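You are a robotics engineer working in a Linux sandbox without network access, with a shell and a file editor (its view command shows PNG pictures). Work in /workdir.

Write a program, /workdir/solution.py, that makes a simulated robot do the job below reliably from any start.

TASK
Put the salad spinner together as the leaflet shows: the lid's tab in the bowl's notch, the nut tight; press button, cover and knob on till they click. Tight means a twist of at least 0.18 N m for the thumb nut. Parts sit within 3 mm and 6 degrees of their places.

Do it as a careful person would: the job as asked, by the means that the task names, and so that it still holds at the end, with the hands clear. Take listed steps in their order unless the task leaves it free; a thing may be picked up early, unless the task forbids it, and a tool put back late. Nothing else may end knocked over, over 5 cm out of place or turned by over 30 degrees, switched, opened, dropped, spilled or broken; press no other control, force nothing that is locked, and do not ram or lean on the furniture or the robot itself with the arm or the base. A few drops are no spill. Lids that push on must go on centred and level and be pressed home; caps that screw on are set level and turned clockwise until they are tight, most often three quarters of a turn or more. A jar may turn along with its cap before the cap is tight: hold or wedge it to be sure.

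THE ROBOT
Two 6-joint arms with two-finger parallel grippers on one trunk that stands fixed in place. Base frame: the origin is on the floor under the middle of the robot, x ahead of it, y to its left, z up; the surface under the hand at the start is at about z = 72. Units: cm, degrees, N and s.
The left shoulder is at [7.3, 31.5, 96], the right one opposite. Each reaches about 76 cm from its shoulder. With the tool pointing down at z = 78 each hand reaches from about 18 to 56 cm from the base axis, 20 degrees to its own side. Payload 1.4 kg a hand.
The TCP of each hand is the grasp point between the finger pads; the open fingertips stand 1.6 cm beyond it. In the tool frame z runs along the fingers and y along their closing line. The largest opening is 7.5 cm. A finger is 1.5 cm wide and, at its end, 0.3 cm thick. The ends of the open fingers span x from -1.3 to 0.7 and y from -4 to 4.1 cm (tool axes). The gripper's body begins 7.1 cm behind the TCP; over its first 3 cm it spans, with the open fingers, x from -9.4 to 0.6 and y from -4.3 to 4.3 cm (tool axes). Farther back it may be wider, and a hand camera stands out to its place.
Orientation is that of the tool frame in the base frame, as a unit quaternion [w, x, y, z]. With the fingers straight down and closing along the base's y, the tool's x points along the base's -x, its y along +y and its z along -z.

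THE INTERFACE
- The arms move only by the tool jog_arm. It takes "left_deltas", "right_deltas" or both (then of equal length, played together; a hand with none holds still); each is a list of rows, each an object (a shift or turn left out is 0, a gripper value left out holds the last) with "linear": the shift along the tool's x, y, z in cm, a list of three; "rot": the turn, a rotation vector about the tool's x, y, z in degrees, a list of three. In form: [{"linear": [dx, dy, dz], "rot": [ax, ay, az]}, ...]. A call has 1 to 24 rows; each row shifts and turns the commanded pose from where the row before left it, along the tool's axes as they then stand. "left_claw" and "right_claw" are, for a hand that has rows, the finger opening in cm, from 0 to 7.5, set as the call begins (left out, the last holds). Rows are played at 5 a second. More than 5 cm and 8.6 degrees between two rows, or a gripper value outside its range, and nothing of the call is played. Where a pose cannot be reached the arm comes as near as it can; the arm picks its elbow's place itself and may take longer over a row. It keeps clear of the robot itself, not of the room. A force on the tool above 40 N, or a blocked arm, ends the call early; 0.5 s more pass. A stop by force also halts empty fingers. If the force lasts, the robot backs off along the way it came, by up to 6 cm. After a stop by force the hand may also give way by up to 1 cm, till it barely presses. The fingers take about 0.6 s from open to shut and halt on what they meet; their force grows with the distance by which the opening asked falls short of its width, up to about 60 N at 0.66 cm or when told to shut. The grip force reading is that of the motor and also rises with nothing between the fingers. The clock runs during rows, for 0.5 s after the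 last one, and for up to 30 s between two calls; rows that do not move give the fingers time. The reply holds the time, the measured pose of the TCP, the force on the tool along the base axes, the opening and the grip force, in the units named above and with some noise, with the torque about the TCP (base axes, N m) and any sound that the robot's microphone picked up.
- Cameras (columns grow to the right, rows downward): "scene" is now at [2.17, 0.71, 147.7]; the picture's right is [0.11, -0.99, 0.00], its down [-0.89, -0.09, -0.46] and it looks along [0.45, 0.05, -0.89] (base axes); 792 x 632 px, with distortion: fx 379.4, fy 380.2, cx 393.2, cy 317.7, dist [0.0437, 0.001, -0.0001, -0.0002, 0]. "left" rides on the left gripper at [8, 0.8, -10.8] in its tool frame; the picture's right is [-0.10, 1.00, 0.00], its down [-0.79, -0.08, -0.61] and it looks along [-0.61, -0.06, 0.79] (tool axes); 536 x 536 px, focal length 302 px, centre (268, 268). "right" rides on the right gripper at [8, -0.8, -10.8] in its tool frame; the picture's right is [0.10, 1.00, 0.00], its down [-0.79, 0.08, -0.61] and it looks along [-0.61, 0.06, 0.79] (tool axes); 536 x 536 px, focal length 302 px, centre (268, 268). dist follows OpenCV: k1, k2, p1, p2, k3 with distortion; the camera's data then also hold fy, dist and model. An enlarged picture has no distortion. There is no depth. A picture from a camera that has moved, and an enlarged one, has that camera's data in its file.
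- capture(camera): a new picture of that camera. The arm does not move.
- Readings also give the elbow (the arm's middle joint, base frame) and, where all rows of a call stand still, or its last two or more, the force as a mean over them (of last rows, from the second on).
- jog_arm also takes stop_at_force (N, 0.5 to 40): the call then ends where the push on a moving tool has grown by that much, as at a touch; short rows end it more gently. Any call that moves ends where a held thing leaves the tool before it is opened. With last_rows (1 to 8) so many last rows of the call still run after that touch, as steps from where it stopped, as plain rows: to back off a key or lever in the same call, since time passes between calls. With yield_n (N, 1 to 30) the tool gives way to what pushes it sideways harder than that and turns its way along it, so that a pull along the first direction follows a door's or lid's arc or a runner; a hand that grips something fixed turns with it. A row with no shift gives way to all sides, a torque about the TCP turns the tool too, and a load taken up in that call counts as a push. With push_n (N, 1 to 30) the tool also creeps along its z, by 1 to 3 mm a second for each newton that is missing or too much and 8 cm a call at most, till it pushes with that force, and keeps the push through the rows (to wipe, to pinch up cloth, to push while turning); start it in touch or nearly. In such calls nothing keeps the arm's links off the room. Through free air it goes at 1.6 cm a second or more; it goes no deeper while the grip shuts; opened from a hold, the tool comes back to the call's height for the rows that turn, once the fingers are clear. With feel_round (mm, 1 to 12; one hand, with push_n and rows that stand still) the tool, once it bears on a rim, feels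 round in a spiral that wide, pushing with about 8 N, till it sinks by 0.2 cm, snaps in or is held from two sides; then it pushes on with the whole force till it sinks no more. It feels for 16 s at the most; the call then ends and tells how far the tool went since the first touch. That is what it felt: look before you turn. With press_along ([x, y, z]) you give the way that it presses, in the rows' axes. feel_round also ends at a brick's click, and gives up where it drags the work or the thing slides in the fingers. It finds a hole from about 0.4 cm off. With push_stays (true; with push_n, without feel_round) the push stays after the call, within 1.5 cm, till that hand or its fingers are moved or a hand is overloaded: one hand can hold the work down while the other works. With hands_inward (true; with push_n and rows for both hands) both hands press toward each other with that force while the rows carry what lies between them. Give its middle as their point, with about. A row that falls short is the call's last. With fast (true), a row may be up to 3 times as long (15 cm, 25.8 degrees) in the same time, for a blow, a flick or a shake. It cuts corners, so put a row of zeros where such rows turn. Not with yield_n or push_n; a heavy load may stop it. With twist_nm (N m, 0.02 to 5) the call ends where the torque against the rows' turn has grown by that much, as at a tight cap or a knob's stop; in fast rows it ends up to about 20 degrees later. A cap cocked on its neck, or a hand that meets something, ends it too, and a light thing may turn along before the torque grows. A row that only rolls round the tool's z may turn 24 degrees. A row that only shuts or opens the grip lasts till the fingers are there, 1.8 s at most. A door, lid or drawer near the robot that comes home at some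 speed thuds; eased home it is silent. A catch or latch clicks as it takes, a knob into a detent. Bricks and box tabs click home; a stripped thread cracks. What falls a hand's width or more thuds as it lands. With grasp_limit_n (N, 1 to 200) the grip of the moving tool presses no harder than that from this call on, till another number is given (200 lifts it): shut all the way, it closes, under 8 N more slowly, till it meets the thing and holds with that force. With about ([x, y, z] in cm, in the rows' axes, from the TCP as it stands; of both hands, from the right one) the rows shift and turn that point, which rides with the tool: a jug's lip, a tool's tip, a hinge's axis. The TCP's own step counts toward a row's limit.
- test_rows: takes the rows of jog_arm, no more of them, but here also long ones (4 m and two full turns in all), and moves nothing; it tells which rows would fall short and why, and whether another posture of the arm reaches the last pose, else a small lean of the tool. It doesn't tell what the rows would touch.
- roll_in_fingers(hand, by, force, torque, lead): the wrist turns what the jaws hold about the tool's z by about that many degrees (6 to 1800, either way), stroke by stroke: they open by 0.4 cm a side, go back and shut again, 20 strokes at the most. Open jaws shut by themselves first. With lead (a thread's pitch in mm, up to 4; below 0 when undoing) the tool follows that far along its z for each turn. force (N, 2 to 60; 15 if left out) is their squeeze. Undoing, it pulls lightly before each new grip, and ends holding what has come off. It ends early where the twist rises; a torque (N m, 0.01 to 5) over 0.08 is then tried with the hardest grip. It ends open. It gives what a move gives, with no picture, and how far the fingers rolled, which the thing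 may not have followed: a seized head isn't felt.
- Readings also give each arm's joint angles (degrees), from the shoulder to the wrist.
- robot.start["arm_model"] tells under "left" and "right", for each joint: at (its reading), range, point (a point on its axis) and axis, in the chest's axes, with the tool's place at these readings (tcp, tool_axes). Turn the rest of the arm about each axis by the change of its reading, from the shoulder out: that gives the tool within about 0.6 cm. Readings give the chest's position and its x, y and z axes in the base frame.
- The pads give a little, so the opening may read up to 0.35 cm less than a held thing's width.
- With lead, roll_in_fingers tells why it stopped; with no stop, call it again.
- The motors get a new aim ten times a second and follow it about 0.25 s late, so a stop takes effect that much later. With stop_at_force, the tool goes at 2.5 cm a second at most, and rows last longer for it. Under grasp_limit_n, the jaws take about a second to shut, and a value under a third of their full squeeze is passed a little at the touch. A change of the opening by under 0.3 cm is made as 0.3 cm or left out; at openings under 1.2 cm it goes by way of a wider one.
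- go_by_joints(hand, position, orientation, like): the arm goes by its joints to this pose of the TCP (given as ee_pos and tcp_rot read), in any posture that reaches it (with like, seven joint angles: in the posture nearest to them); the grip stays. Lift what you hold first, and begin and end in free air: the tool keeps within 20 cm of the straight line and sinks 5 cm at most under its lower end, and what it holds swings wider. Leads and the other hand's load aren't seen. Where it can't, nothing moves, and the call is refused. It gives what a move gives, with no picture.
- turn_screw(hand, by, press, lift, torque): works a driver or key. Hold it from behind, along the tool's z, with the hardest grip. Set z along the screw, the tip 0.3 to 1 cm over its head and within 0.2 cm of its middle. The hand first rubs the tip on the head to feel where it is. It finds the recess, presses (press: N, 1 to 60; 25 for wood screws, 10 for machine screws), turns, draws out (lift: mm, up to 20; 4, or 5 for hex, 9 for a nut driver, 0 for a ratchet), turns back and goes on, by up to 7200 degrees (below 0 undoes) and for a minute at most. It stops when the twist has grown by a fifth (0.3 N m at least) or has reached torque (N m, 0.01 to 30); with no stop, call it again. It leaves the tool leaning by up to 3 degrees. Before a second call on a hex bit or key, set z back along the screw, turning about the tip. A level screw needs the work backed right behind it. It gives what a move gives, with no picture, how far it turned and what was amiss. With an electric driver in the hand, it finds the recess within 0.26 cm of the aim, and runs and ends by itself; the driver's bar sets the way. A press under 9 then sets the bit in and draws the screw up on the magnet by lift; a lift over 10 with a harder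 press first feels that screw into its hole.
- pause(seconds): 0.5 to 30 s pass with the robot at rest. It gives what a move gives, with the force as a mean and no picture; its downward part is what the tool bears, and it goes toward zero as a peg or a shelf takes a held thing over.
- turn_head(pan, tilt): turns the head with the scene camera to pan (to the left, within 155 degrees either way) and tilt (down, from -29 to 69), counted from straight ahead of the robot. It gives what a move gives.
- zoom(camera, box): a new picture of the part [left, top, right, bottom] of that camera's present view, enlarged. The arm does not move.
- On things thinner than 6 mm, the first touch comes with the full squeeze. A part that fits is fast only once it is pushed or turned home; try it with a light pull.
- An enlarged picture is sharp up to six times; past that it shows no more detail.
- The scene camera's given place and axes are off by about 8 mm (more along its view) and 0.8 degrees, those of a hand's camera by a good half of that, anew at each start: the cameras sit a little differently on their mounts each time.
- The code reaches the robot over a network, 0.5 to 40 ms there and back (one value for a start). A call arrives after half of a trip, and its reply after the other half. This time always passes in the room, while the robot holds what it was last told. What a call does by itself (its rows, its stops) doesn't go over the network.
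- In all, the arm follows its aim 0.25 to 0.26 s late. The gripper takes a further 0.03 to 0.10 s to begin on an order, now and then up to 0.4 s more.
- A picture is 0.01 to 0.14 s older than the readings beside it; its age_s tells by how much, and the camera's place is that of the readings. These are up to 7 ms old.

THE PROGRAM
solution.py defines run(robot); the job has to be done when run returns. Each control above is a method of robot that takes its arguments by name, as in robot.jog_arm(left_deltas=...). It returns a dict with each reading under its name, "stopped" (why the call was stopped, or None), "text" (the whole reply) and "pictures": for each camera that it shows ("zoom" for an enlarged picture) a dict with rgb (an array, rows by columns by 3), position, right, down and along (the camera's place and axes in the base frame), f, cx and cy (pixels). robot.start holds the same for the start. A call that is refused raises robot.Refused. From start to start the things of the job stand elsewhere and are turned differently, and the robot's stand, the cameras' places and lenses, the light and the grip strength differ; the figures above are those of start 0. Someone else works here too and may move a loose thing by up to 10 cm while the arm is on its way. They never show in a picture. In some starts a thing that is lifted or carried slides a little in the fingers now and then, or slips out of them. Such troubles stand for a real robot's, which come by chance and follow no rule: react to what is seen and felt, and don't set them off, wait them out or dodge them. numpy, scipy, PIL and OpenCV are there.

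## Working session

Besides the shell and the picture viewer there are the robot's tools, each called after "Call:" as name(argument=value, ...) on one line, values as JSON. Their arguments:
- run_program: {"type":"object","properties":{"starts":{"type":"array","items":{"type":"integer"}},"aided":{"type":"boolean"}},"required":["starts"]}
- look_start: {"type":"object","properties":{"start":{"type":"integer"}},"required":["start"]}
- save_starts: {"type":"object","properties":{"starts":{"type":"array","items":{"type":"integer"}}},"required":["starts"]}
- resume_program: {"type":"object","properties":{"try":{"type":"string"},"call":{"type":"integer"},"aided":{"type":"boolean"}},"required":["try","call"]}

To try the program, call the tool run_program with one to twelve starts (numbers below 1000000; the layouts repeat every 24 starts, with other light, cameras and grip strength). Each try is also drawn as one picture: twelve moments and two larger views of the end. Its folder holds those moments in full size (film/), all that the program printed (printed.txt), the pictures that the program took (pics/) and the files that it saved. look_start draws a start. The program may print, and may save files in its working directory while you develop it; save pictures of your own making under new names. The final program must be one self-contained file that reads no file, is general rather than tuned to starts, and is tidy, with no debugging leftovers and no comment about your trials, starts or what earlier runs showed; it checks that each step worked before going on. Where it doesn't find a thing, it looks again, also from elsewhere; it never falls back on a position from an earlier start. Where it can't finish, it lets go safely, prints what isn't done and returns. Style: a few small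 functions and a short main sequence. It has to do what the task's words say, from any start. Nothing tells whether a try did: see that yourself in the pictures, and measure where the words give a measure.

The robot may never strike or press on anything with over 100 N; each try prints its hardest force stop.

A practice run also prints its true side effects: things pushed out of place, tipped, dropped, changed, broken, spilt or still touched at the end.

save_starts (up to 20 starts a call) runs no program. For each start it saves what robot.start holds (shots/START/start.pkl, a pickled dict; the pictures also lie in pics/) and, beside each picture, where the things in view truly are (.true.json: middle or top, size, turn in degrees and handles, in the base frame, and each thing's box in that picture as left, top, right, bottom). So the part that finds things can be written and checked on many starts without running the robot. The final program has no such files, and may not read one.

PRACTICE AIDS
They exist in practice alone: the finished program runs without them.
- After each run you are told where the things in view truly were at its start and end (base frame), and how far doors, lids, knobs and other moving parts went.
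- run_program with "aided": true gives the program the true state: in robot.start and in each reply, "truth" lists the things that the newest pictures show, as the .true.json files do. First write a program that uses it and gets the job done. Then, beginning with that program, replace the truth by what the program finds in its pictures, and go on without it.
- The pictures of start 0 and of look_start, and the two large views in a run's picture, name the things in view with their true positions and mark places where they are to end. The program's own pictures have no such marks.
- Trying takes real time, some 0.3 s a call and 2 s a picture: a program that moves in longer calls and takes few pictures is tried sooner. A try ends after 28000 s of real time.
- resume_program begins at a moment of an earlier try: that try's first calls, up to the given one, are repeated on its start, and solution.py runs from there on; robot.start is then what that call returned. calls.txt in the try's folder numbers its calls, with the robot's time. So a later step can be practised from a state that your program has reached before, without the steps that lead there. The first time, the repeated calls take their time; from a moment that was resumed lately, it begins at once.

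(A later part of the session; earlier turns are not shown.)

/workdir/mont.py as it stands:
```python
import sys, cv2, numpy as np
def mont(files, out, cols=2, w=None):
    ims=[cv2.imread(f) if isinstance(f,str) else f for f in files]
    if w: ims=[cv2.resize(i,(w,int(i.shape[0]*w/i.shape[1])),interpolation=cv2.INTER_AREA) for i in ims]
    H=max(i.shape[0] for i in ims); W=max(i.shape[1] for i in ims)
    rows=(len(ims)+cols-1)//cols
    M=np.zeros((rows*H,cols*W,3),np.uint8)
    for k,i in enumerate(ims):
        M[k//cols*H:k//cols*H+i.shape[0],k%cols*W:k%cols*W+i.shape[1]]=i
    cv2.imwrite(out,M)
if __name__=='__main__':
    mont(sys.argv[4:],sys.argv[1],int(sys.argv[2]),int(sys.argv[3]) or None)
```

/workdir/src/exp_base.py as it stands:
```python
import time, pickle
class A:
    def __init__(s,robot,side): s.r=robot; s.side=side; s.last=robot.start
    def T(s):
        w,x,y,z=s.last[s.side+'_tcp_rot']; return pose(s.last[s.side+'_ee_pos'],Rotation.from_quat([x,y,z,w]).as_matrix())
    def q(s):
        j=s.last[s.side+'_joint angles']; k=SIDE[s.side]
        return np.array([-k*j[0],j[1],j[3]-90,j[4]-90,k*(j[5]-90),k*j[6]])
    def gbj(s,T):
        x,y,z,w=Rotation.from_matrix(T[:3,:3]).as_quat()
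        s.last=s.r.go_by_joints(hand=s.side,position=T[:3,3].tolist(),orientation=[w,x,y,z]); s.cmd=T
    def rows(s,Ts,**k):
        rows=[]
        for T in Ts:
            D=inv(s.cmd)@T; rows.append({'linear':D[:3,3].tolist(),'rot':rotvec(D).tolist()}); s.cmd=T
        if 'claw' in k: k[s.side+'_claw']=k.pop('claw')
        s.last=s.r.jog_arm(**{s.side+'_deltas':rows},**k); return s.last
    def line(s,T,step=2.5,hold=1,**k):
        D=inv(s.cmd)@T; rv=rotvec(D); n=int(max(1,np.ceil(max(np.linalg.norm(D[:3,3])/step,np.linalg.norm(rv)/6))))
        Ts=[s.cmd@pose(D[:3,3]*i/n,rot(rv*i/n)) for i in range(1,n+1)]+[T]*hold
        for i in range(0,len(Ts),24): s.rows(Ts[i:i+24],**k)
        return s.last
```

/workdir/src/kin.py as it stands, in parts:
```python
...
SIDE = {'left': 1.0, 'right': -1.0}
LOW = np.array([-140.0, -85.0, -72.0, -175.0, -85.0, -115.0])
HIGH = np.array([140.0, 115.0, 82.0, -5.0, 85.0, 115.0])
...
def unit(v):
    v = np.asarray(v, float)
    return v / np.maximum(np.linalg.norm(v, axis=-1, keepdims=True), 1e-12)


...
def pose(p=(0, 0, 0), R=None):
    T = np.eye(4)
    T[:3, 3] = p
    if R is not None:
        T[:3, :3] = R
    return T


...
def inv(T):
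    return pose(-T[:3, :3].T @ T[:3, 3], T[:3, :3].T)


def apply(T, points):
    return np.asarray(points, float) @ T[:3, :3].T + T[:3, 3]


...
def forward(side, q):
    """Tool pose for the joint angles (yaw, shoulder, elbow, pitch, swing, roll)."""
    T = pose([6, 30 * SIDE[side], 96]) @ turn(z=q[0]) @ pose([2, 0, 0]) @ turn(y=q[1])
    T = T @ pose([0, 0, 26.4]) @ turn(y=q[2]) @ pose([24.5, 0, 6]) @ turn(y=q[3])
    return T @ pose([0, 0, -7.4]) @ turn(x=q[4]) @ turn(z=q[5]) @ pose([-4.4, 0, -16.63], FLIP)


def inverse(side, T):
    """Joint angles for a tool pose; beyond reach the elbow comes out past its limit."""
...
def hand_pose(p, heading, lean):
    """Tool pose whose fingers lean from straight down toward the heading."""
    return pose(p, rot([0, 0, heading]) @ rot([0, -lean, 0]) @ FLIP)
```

Call:
run_program(starts=[1,2])

```text
start 1: the program ran to its end; ended at 226 s after 578 calls; force stops 0; side effects: none; picture: runs/005_start1/film.png
truly, at the start (base frame, cm): spinner basket middle [55.0, -19.8, 76.5], turned -90.0 degrees; drive plate middle [61.4, -40.7, 75.2], turned 12.0 degrees; spinner lid middle [56.0, 27.3, 76.0], turned -91.0 degrees; bearing bush middle [40.0, 21.3, 73.5], turned 5.0 degrees; small gear middle [39.4, 28.9, 73.6], turned 3.0 degrees; large gear middle [37.4, 36.5, 74.6], turned 102.0 degrees; crank arm middle [38.7, -26.1, 74.1], turned 97.0 degrees; brake button middle [40.1, 47.1, 74.0], turned 83.0 degrees; gear cover middle [35.4, -2.0, 73.6], turned -58.0 degrees; thumb nut middle [36.6, -39.2, 73.5], turned 119.0 degrees; left drying board middle [51.8, 32.4, 72.4], turned -91.0 degrees; spinner bowl middle [55.0, 3.0, 76.9], turned -90.0 degrees; right drying board middle [50.6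, -29.8, 72.4], turned -90.0 degrees
truly, at the end (base frame, cm): spinner basket middle [55.0, -19.8, 76.5], turned -90.0 degrees; drive plate middle [61.4, -40.7, 75.2], turned 12.0 degrees; spinner lid middle [56.0, 27.3, 76.0], turned -91.0 degrees; bearing bush middle [40.0, 21.3, 73.5], turned 5.0 degrees; small gear middle [39.4, 28.9, 73.6], turned 3.0 degrees; large gear middle [37.4, 36.5, 74.6], turned 102.0 degrees; crank arm middle [38.7, -26.1, 74.1], turned 97.0 degrees; brake button middle [40.1, 47.1, 74.0], turned 83.0 degrees; gear cover middle [35.4, -2.0, 73.6], turned -58.0 degrees; thumb nut middle [36.6, -39.2, 73.5], turned 119.0 degrees; crank knob middle [63.5, 40.7, 74.0], turned 8.0 degrees; left drying board middle [51.8, 32.4, 72.4], turned -91.0 degrees; spinner bowl middle [55.0, 3.0, 76.9], turned -90.0 degrees; right drying board middle [50.6, -29.8, 72.4], turned -90.0 degrees; salad spinner leaflet middle [84.4, 7.7, 85.3], turned -91.0 degrees
[ -4.13511704  28.97525751   8.34171658 -67.25234655   2.06621192
   3.58267041]

start 2: the program ran to its end; ended at 219 s after 578 calls; force stops 0; side effects: none; picture: runs/005_start2/film.png
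truly, at the start (base frame, cm): spinner basket middle [55.1, -19.3, 76.5], turned -89.0 degrees; drive plate middle [60.6, -42.5, 75.2], turned -135.0 degrees; spinner lid middle [58.3, 26.8, 76.0], turned -87.0 degrees; bearing bush middle [38.2, 30.0, 73.1], turned -29.0 degrees; small gear middle [38.5, 20.0, 73.3], turned -87.0 degrees; large gear middle [37.1, 45.7, 74.3], turned 8.0 degrees; crank arm middle [40.4, -25.5, 74.1], turned 146.0 degrees; brake button middle [43.8, 44.2, 74.0], turned -34.0 degrees; gear cover middle [35.9, 7.0, 73.6], turned 134.0 degrees; thumb nut middle [37.4, -43.0, 73.5], turned -26.0 degrees; crank knob middle [51.5, 39.9, 74.0], turned 47.0 degrees; spinner bowl middle [55.0, 3.0, 76.9], turned -90.0 degrees; right drying board middle [50.8, -29.4, 72.4], turned -89.0 degrees; left drying board middle [53.8, 31.5, 72.4], turned -87.0 degrees
truly, at the end (base frame, cm): spinner basket middle [55.1, -19.3, 76.5], turned -89.0 degrees; drive plate middle [60.6, -42.5, 75.2], turned -135.0 degrees; spinner lid middle [58.3, 26.8, 76.0], turned -87.0 degrees; bearing bush middle [38.2, 30.0, 73.1], turned -29.0 degrees; small gear middle [38.5, 20.0, 73.3], turned -87.0 degrees; large gear middle [37.1, 45.7, 74.3], turned 8.0 degrees; crank arm middle [40.4, -25.5, 74.1], turned 146.0 degrees; brake button middle [43.8, 44.2, 74.0], turned -34.0 degrees; gear cover middle [35.9, 7.0, 73.6], turned 134.0 degrees; thumb nut middle [37.4, -43.0, 73.5], turned -26.0 degrees; crank knob middle [51.5, 39.9, 74.0], turned 47.0 degrees; left drying board middle [53.8, 31.5, 72.4], turned -87.0 degrees; spinner bowl middle [55.0, 3.0, 76.9], turned -90.0 degrees; right drying board middle [50.8, -29.4, 72.4], turned -89.0 degrees
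[ -4.13511704  28.97525751   8.34171658 -67.25234655   2.06621192
   3.58267041]
```

```bash
cd /workdir; ls runs runs/*start2 | head -30
```

```text
runs:
001_start0
004_start1
005_start1
005_start2

runs/005_start2:
calls.txt
film
film.png
log.pkl
pics
printed.txt
solution.py
```

```bash
cd /workdir; python3 -c "import matplotlib; print(matplotlib.__version__)"; cat > plot.py <<'EOF'
import numpy as np, cv2
def plot(series,w=420,h=300,title=''):
    im=np.full((h,w,3),255,np.uint8)
    X=np.concatenate([np.asarray(s[0],float) for s in series]); Y=np.concatenate([np.asarray(s[1],float) for s in series])
    x0,x1,y0,y1=X.min(),X.max()+1e-9,Y.min(),Y.max()+1e-9
    f=lambda x,y:(int(35+(x-x0)/(x1-x0)*(w-45)),int(h-20-(y-y0)/(y1-y0)*(h-40)))
    cols=[(200,0,0),(0,0,220),(0,150,0),(150,0,150),(0,140,200),(90,90,90)]
    if y0<0<y1: cv2.line(im,f(x0,0),f(x1,0),(200,200,200))
    for k,s in enumerate(series):
        P=[f(x,y) for x,y in zip(s[0],s[1])]
        if len(s)<3:
            for a,b in zip(P,P[1:]): cv2.line(im,a,b,cols[k%6],1,cv2.LINE_AA)
        for p in P: cv2.circle(im,p,2,cols[k%6],-1)
    for t,p in ((f'{y1:.2f}',(0,22)),(f'{y0:.2f}',(0,h-20)),(f'{x0:.2f}',(30,h-4)),(f'{x1:.2f}',(w-50,h-4)),(title,(60,13))):
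        cv2.putText(im,t,p,cv2.FONT_HERSHEY_SIMPLEX,0.4,(0,0,0),1,cv2.LINE_AA)
    return im
EOF
cat > an1.py <<'EOF'
import sys; sys.path.insert(0,'src')
from kin import *
import pickle,glob
from plot import plot
from mont import mont
np.set_printoptions(precision=2,suppress=True,linewidth=200)
ims=[]
for d in ('runs/005_start1','runs/005_start2'):
    log=pickle.load(open(d+'/log.pkl','rb')); fs=sorted(glob.glob(d+'/pics/*zoom.png'))
    for j in range(6):
        idx=[i for i,l in enumerate(log) if l['j']==j]
        l0=log[idx[0]]; c=l0['pic']; K=np.array([[c['f'],0,c['cx']],[0,c['f'],c['cy']],[0,0,1]])
        C0=pose(c['position'],np.array([c['right'],c['down'],c['along']]).T)
        g0=cv2.imread(fs[idx[0]],0)
        p0=cv2.goodFeaturesToTrack(g0[:380],200,0.03,8)
        rays=np.c_[(p0[:,0]-K[:2,2])/K[0,0],np.ones(len(p0))]@C0[:3,:3].T
        X=C0[:3,3]+rays*((73.5-C0[2,3])/rays[:,2:3])
        out=[]
        for i in idx:
            g=cv2.imread(fs[i],0); p1,st,err=cv2.calcOpticalFlowPyrLK(g0,g,p0,None,winSize=(21,21),maxLevel=4)
            # one dof true joint motion
            from scipy.optimize import least_squares
            q0=inverse('left',l0['T']); E=inv(l0['T'])@C0
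            qi=inverse('left',log[i]['T'])
            def res(x):
                q=qi.copy(); q[j]=q0[j]+x[0]; P=apply(inv(forward('left',q)@E),X); return (P[:,:2]/P[:,2:]*K[0,0]+K[:2,2]-p1[:,0]).ravel()
            s=least_squares(res,[qi[j]-q0[j]],loss='cauchy',f_scale=0.5)
            out.append((log[i]['cmd'][j]-log[idx[-1]]['cmd'][j],qi[j]-log[idx[-1]]['cmd'][j],q0[j]+s.x[0]-log[idx[-1]]['cmd'][j],np.median(abs(s.fun))))
        o=np.array(out); ims.append(plot([(o[:,0],o[:,1]),(o[:,0],o[:,2])],title=f'j{j} read(blue) true(red) res {o[:,3].max():.2f}'))
mont(ims,'v/a.png',3)
EOF
python3 an1.py
```

```text
Traceback (most recent call last):
  File "<string>", line 1, in <module>
    import matplotlib; print(matplotlib.__version__)
    ^^^^^^^^^^^^^^^^^
ModuleNotFoundError: No module named 'matplotlib'
```

View /workdir/v/a.png

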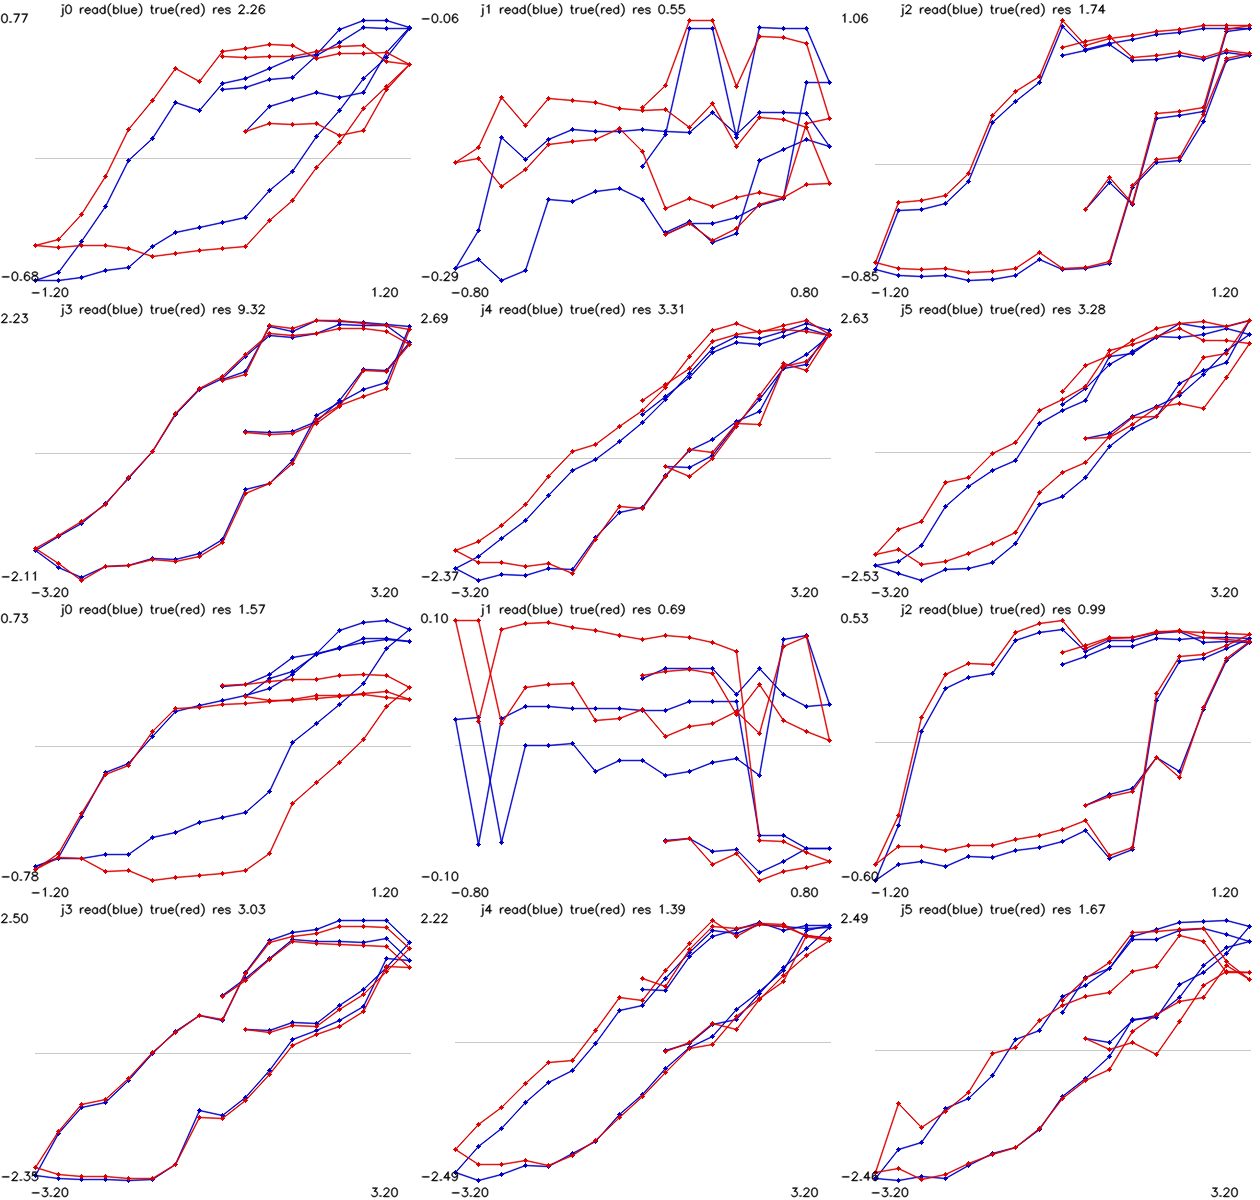

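```bash
cd /workdir
cat > src/exp2.py <<'EOF'
def camT(side):
    k=SIDE[side]; return pose([7.98,0.785*k,-10.8],np.array([[-0.0975*k,0.9952,0],[-0.7871,-0.0772*k,-0.612],[-0.609,-0.0596*k,0.7909]]).T)
def run(robot):
    arms={s:A(robot,s) for s in SIDE}; log=[]
    for s,a in arms.items(): a.gbj(forward(s,[50*SIDE[s],0,0,-10,0,0]))
    r=robot.capture(camera='scene'); truth={t['name']:t for t in r['truth']}
    truth.setdefault('spinner bowl',{'centre':[55,3,76.9],'size':[18.8,18.8,9.8]})
    for name,t in truth.items():
        if 'board' in name or 'leaflet' in name: continue
        c=np.array(t['centre']); side='left' if c[1]>0 else 'right'; a=arms[side]; size=np.linalg.norm(t['size'])
        rad=np.degrees(np.arctan2(c[1]-30*SIDE[side],c[0]-6))
        for lean,dh in ((-15,0),(10,-45),(10,45),(42,-15),(42,20)):
            for d in np.arange(16 if size<15 else 26,45,1.0):
                T=hand_pose([0,0,0],rad+dh,lean); C=T@camT(side)
                off=0.25 if size<15 else 0.42
                T[:3,3]=c-apply(C,unit([0,-off,1])*d); q=inverse(side,T)
                if T[2,3]>85.5 and (q>LOW).all() and (q<HIGH).all(): break
            else: continue
            try: a.gbj(T)
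            except robot.Refused as e: print(name,e); continue
            a.rows([T]*2)
            C=a.T()@camT(side); P=apply(inv(C),c); u=P[:2]/P[2]*302+268; h=max(45,size*0.5/P[2]*302+22) if size<15 else size*0.43/P[2]*302+10
            box=np.clip([u[0]-h,u[1]-h,u[0]+h,u[1]+h],0,536)
            z=robot.zoom(camera=side,box=[int(b) for b in box])['pictures']['zoom']
            log.append(dict(name=name,truth=t,side=side,T=a.T(),pic=z))
        a.gbj(forward(side,[50*SIDE[side],0,0,-10,0,0]))
    pickle.dump(log,open('log.pkl','wb'))
    a=arms['left']; c=np.array(truth['spinner bowl']['centre']); p=c+[0,9.2,4.6]
    a.gbj(hand_pose(p+[0,0,7],0,25)); a.rows([a.cmd]*3,claw=4); a.line(hand_pose(p,0,25),step=1); robot.capture(camera='left')
    a.rows([a.cmd]*6,claw=0); print(a.last['text']); robot.capture(camera='left')
    a.line(hand_pose(p+[-8,0,0.3],0,25),step=0.5); print(a.last['text']); robot.capture(camera='left'); robot.capture(camera='scene')
    a.rows([a.cmd]*6,claw=4); a.line(hand_pose(p+[-8,0,10],0,25)); a.gbj(forward('left',[50,0,0,-10,0,0]))
EOF
cat src/kin.py src/exp_base.py src/exp2.py > solution.py
```

```text
(no output)
```

Call:
run_program(starts=[1,19], aided=true)

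```text
start 1: the program ran to its end; ended at 122 s after 150 calls; force stops 1, the hardest at 41 N; side effects: none; picture: runs/006_start1/film.png
truly, at the start (base frame, cm): spinner basket middle [55.0, -19.8, 76.5], turned -90.0 degrees; drive plate middle [61.4, -40.7, 75.2], turned 12.0 degrees; spinner lid middle [56.0, 27.3, 76.0], turned -91.0 degrees; bearing bush middle [40.0, 21.3, 73.5], turned 5.0 degrees; small gear middle [39.4, 28.9, 73.6], turned 3.0 degrees; large gear middle [37.4, 36.5, 74.6], turned 102.0 degrees; crank arm middle [38.7, -26.1, 74.1], turned 97.0 degrees; brake button middle [40.1, 47.1, 74.0], turned 83.0 degrees; gear cover middle [35.4, -2.0, 73.6], turned -58.0 degrees; thumb nut middle [36.6, -39.2, 73.5], turned 119.0 degrees; left drying board middle [51.8, 32.4, 72.4], turned -91.0 degrees; spinner bowl middle [55.0, 3.0, 76.9], turned -90.0 degrees; right drying board middle [50.6, -29.8, 72.4], turned -90.0 degrees
truly, at the end (base frame, cm): spinner basket middle [55.0, -19.8, 76.5], turned -90.0 degrees; drive plate middle [61.4, -40.7, 75.2], turned 12.0 degrees; spinner lid middle [56.0, 27.3, 76.0], turned -91.0 degrees; bearing bush middle [40.0, 21.3, 73.5], turned 5.0 degrees; small gear middle [39.4, 28.9, 73.6], turned 3.0 degrees; large gear middle [37.4, 36.5, 74.6], turned 102.0 degrees; crank arm middle [38.7, -26.1, 74.1], turned 97.0 degrees; brake button middle [40.1, 47.1, 74.0], turned 83.0 degrees; gear cover middle [35.4, -2.0, 73.6], turned -58.0 degrees; thumb nut middle [36.6, -39.2, 73.5], turned 119.0 degrees; crank knob middle [63.5, 40.7, 74.0], turned 8.0 degrees
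bearing bush it found no way there; nothing moved
small gear it found no way there; nothing moved
small gear it found no way there; nothing moved
large gear it found no way there; nothing moved
large gear it found no way there; nothing moved
crank arm it found no way there; nothing moved
gear cover it found no way there; nothing moved
thumb nut it found no way there; nothing moved
thumb nut it found no way there; nothing moved
t: 113.0
left_ee_pos: [55.15, 11.96, 83.02]
left_tcp_rot: [0.226, 0.006, 0.974, -0.005]
left_ft_force: [-0.9, -0.4, 4.8]
left_mean force: [-0.3, -0.58, 3.41]
left_moment: [0.07, -0.01, -0.07]
left_grip_width: 0.24
left_grip_force: 52.2
left_joint angles: [21.3, 48.6, 0.0, 70.9, 35.7, 98.5, 18.7]
left_elbow: [26.31, 22.1, 113.48]
right_ee_pos: [23.07, -50.13, 104.08]
right_tcp_rot: [0.088, 0.417, 0.904, -0.037]
right_ft_force: [-0.8, 0.3, -0.6]
right_mean force: [-1.38, 0.96, -0.85]
right_moment: [0.01, -0.02, 0.04]
right_grip_width: 7.5
right_grip_force: 0.0
right_joint angles: [-50.0, -0.6, 0.0, 90.4, 79.4, 89.5, -0.4]
right_elbow: [7.12, -31.3, 122.39]
left joints allow a turn about the tool's z of: [140.0, -100.0]
chest position: [0.01, 0.02, 95.99]
chest axes: [[1.0, 0.0, 0.0001], [0.0, 1.0, 0.0], [-0.0001, 0.0, 1.0]]
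head pan, tilt: [5.4, 58.9]
stops so far: 1, the hardest at 41 N
t: 117.2
left_ee_pos: [50.2, 11.99, 83.06]
left_tcp_rot: [0.268, -0.014, 0.963, -0.01]
left_ft_force: [5.7, -1.4, 1.1]
left_moment: [0.02, -0.01, 0.07]
left_grip_width: 0.24
left_grip_force: 52.1
left_joint angles: [24.2, 35.0, 0.0, 96.1, 19.8, 101.7, 22.9]
left_elbow: [21.6, 23.01, 117.61]
right_ee_pos: [23.08, -50.13, 104.09]
right_tcp_rot: [0.088, 0.417, 0.904, -0.037]
right_ft_force: [-1.4, 0.5, -1.1]
right_moment: [-0.01, -0.08, 0.04]
right_grip_width: 7.5
right_grip_force: 0.0
right_joint angles: [-50.0, -0.6, 0.0, 90.4, 79.4, 89.5, -0.3]
right_elbow: [7.12, -31.3, 122.39]
left joints allow a turn about the tool's z of: [140.0, -90.0]
chest position: [0.02, 0.02, 95.99]
chest axes: [[1.0, 0.0, 0.0], [0.0, 1.0, 0.0], [0.0, 0.0, 1.0]]
head pan, tilt: [5.4, 58.9]
stops so far: 1, the hardest at 41 N

start 19: the program ran to its end; ended at 125 s after 149 calls; force stops 0; side effects: none; picture: runs/006_start19/film.png
truly, at the start (base frame, cm): spinner basket middle [59.4, -27.2, 76.5], turned 3.0 degrees; drive plate middle [57.0, -48.0, 75.2], turned -90.0 degrees; spinner lid middle [61.1, 14.9, 76.0], turned 4.0 degrees; bearing bush middle [36.6, 29.0, 73.1], turned -94.0 degrees; small gear middle [38.6, 11.5, 73.6], turned 47.0 degrees; large gear middle [43.3, 24.3, 74.6], turned -138.0 degrees; crank arm middle [40.8, -40.7, 74.1], turned 67.0 degrees; brake button middle [41.4, 37.4, 73.2], turned -48.0 degrees; gear cover middle [36.0, -24.3, 74.2], turned -107.0 degrees; thumb nut middle [37.0, -53.5, 73.3], turned 145.0 degrees; crank knob middle [57.6, 32.2, 74.0], turned 153.0 degrees; spinner bowl middle [55.0, -7.0, 76.9], turned -90.0 degrees; right drying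 board middle [52.5, -38.0, 72.4], turned -90.0 degrees; left drying board middle [52.5, 20.5, 72.4], turned -90.0 degrees
truly, at the end (base frame, cm): spinner basket middle [59.4, -27.2, 76.5], turned 3.0 degrees; drive plate middle [57.0, -48.0, 75.2], turned -90.0 degrees; spinner lid middle [54.3, 16.3, 76.0], turned 2.0 degrees; bearing bush middle [36.6, 29.0, 73.1], turned -95.0 degrees; small gear middle [38.6, 11.5, 73.6], turned 47.0 degrees; large gear middle [43.3, 24.3, 74.6], turned -138.0 degrees; crank arm middle [40.8, -40.7, 74.1], turned 67.0 degrees; brake button middle [41.4, 37.4, 73.2], turned -48.0 degrees; gear cover middle [36.0, -24.3, 74.2], turned -107.0 degrees; thumb nut middle [37.0, -53.5, 73.3], turned 145.0 degrees; crank knob middle [57.6, 32.2, 74.0], turned 153.0 degrees
bearing bush it found no way there; nothing moved
bearing bush it found no way there; nothing moved
small gear it found no way there; nothing moved
brake button it found no way there; nothing moved
gear cover it found no way there; nothing moved
t: 115.4
left_ee_pos: [55.22, 11.77, 82.95]
left_tcp_rot: [0.225, 0.008, 0.974, -0.007]
left_ft_force: [-0.3, -0.2, 2.5]
left_mean force: [0.22, -0.25, 1.26]
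left_moment: [-0.02, 0.07, -0.01]
left_grip_width: 0.0
left_grip_force: 39.6
left_joint angles: [21.4, 48.9, 0.0, 70.5, 35.8, 98.1, 18.6]
left_elbow: [26.41, 21.97, 113.4]
right_ee_pos: [22.95, -50.06, 103.96]
right_tcp_rot: [0.085, 0.418, 0.904, -0.034]
right_ft_force: [-1.7, 0.9, -2.4]
right_mean force: [-1.63, 1.38, -1.68]
right_moment: [0.01, -0.05, 0.02]
right_grip_width: 7.49
right_grip_force: 0.0
right_joint angles: [-50.2, -0.7, 0.0, 90.7, 79.4, 89.3, -0.5]
right_elbow: [7.09, -31.31, 122.4]
left joints allow a turn about the tool's z of: [140.0, -100.0]
chest position: [0.01, 0.0, 95.99]
chest axes: [[1.0, 0.0, 0.0], [0.0, 1.0, 0.0], [0.0, 0.0, 1.0]]
head pan, tilt: [-12.4, 66.0]
t: 119.6
left_ee_pos: [46.8, 12.43, 80.59]
left_tcp_rot: [0.198, 0.008, 0.98, 0.002]
left_ft_force: [4.6, -0.8, -1.0]
left_moment: [-0.01, 0.06, -0.06]
left_grip_width: 0.0
left_grip_force: 39.4
left_joint angles: [24.7, 36.8, 0.0, 97.0, 25.4, 99.5, 22.1]
left_elbow: [22.22, 22.6, 117.2]
right_ee_pos: [22.96, -50.08, 103.98]
right_tcp_rot: [0.086, 0.418, 0.904, -0.034]
right_ft_force: [-1.1, 1.3, -1.5]
right_moment: [-0.04, -0.03, 0.06]
right_grip_width: 7.49
right_grip_force: 0.0
right_joint angles: [-50.2, -0.7, 0.0, 90.6, 79.4, 89.3, -0.5]
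right_elbow: [7.09, -31.31, 122.4]
left joints allow a turn about the tool's z of: [140.0, -90.0]
chest position: [0.01, 0.0, 95.99]
chest axes: [[1.0, 0.0, 0.0], [0.0, 1.0, 0.0], [0.0, 0.0, 1.0]]
head pan, tilt: [-12.4, 66.0]
```

```bash
cd /workdir/runs/006_start1; tail -8 calls.txt | cut -c1-250; ls pics | tail -8; python3 /workdir/mont.py /workdir/v/a.png 3 0 $(ls pics/*left.png | tail -2) $(ls pics/*scene.png | tail -1)
```

```text
134 113.0 s jog_arm
135 113.0 s capture
136 117.2 s jog_arm
137 117.2 s capture
138 117.2 s capture
139 119.2 s jog_arm
140 120.7 s jog_arm
141 122.3 s go_by_joints
160_left.json
160_left.png
162_left.json
162_left.png
165_left.json
165_left.png
166_scene.json
166_scene.png
```

View /workdir/v/a.png

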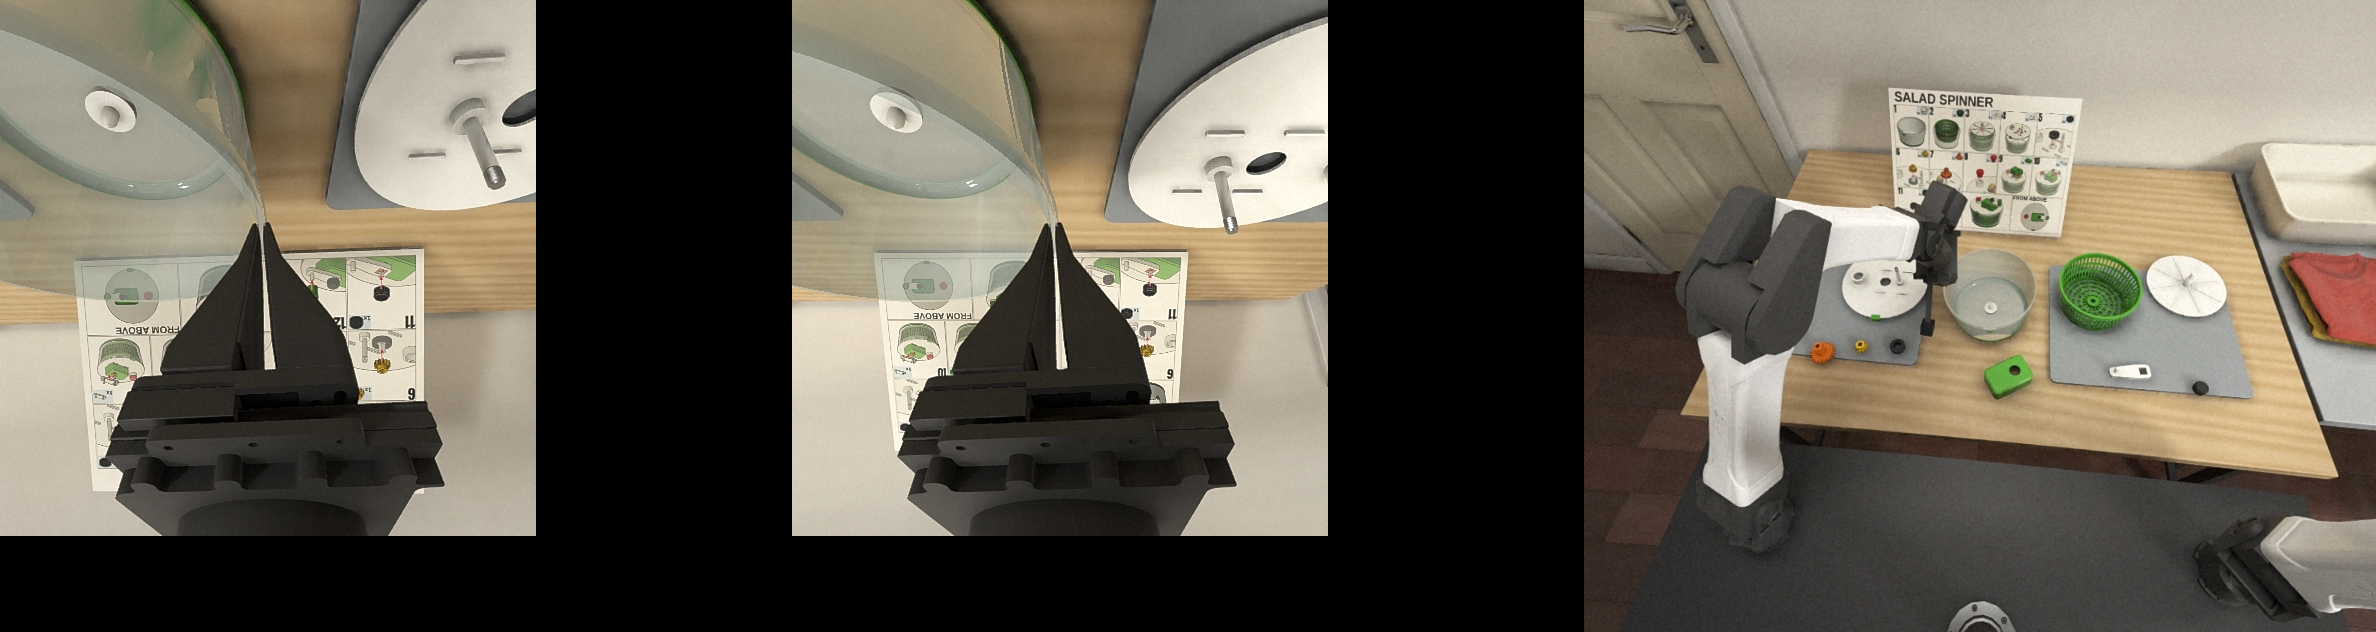

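```bash
cd /workdir; python3 - <<'EOF'
import pickle,cv2
from mont import mont
L=pickle.load(open('runs/006_start1/log.pkl','rb'))+pickle.load(open('runs/006_start19/log.pkl','rb'))
import collections
D=collections.defaultdict(list)
for i,l in enumerate(L): D[l['name']].append(i)
print(dict(D))
def im(i):
    x=L[i]['pic']['rgb'][::-1,::-1,::-1].copy(); cv2.putText(x,str(i),(5,25),0,0.8,(255,0,0),2); return x
mont([im(i) for n in ('bearing bush','small gear','large gear','crank arm','brake button','thumb nut','crank knob') for i in (D[n][0],D[n][len(D[n])//2-1],D[n][-2],D[n][-1])],'v/a.png',7,268)
EOF
```

```text
{'spinner basket': [0, 1, 2, 3, 38, 39], 'drive plate': [4, 5, 40, 41], 'spinner lid': [6, 7, 8, 9, 42, 43], 'bearing bush': [10, 11, 12, 13, 44, 45, 46], 'small gear': [14, 15, 16, 47, 48, 49], 'large gear': [17, 18, 19, 50, 51, 52, 53], 'crank arm': [20, 21, 22, 23, 54, 55, 56, 57, 58], 'brake button': [24, 25, 26, 27, 59, 60, 61, 62], 'gear cover': [28, 29, 30, 63, 64, 65, 66], 'thumb nut': [31, 32, 33, 67, 68, 69, 70], 'crank knob': [34, 35, 71, 72, 73, 74], 'spinner bowl': [36, 37, 75, 76]}
```

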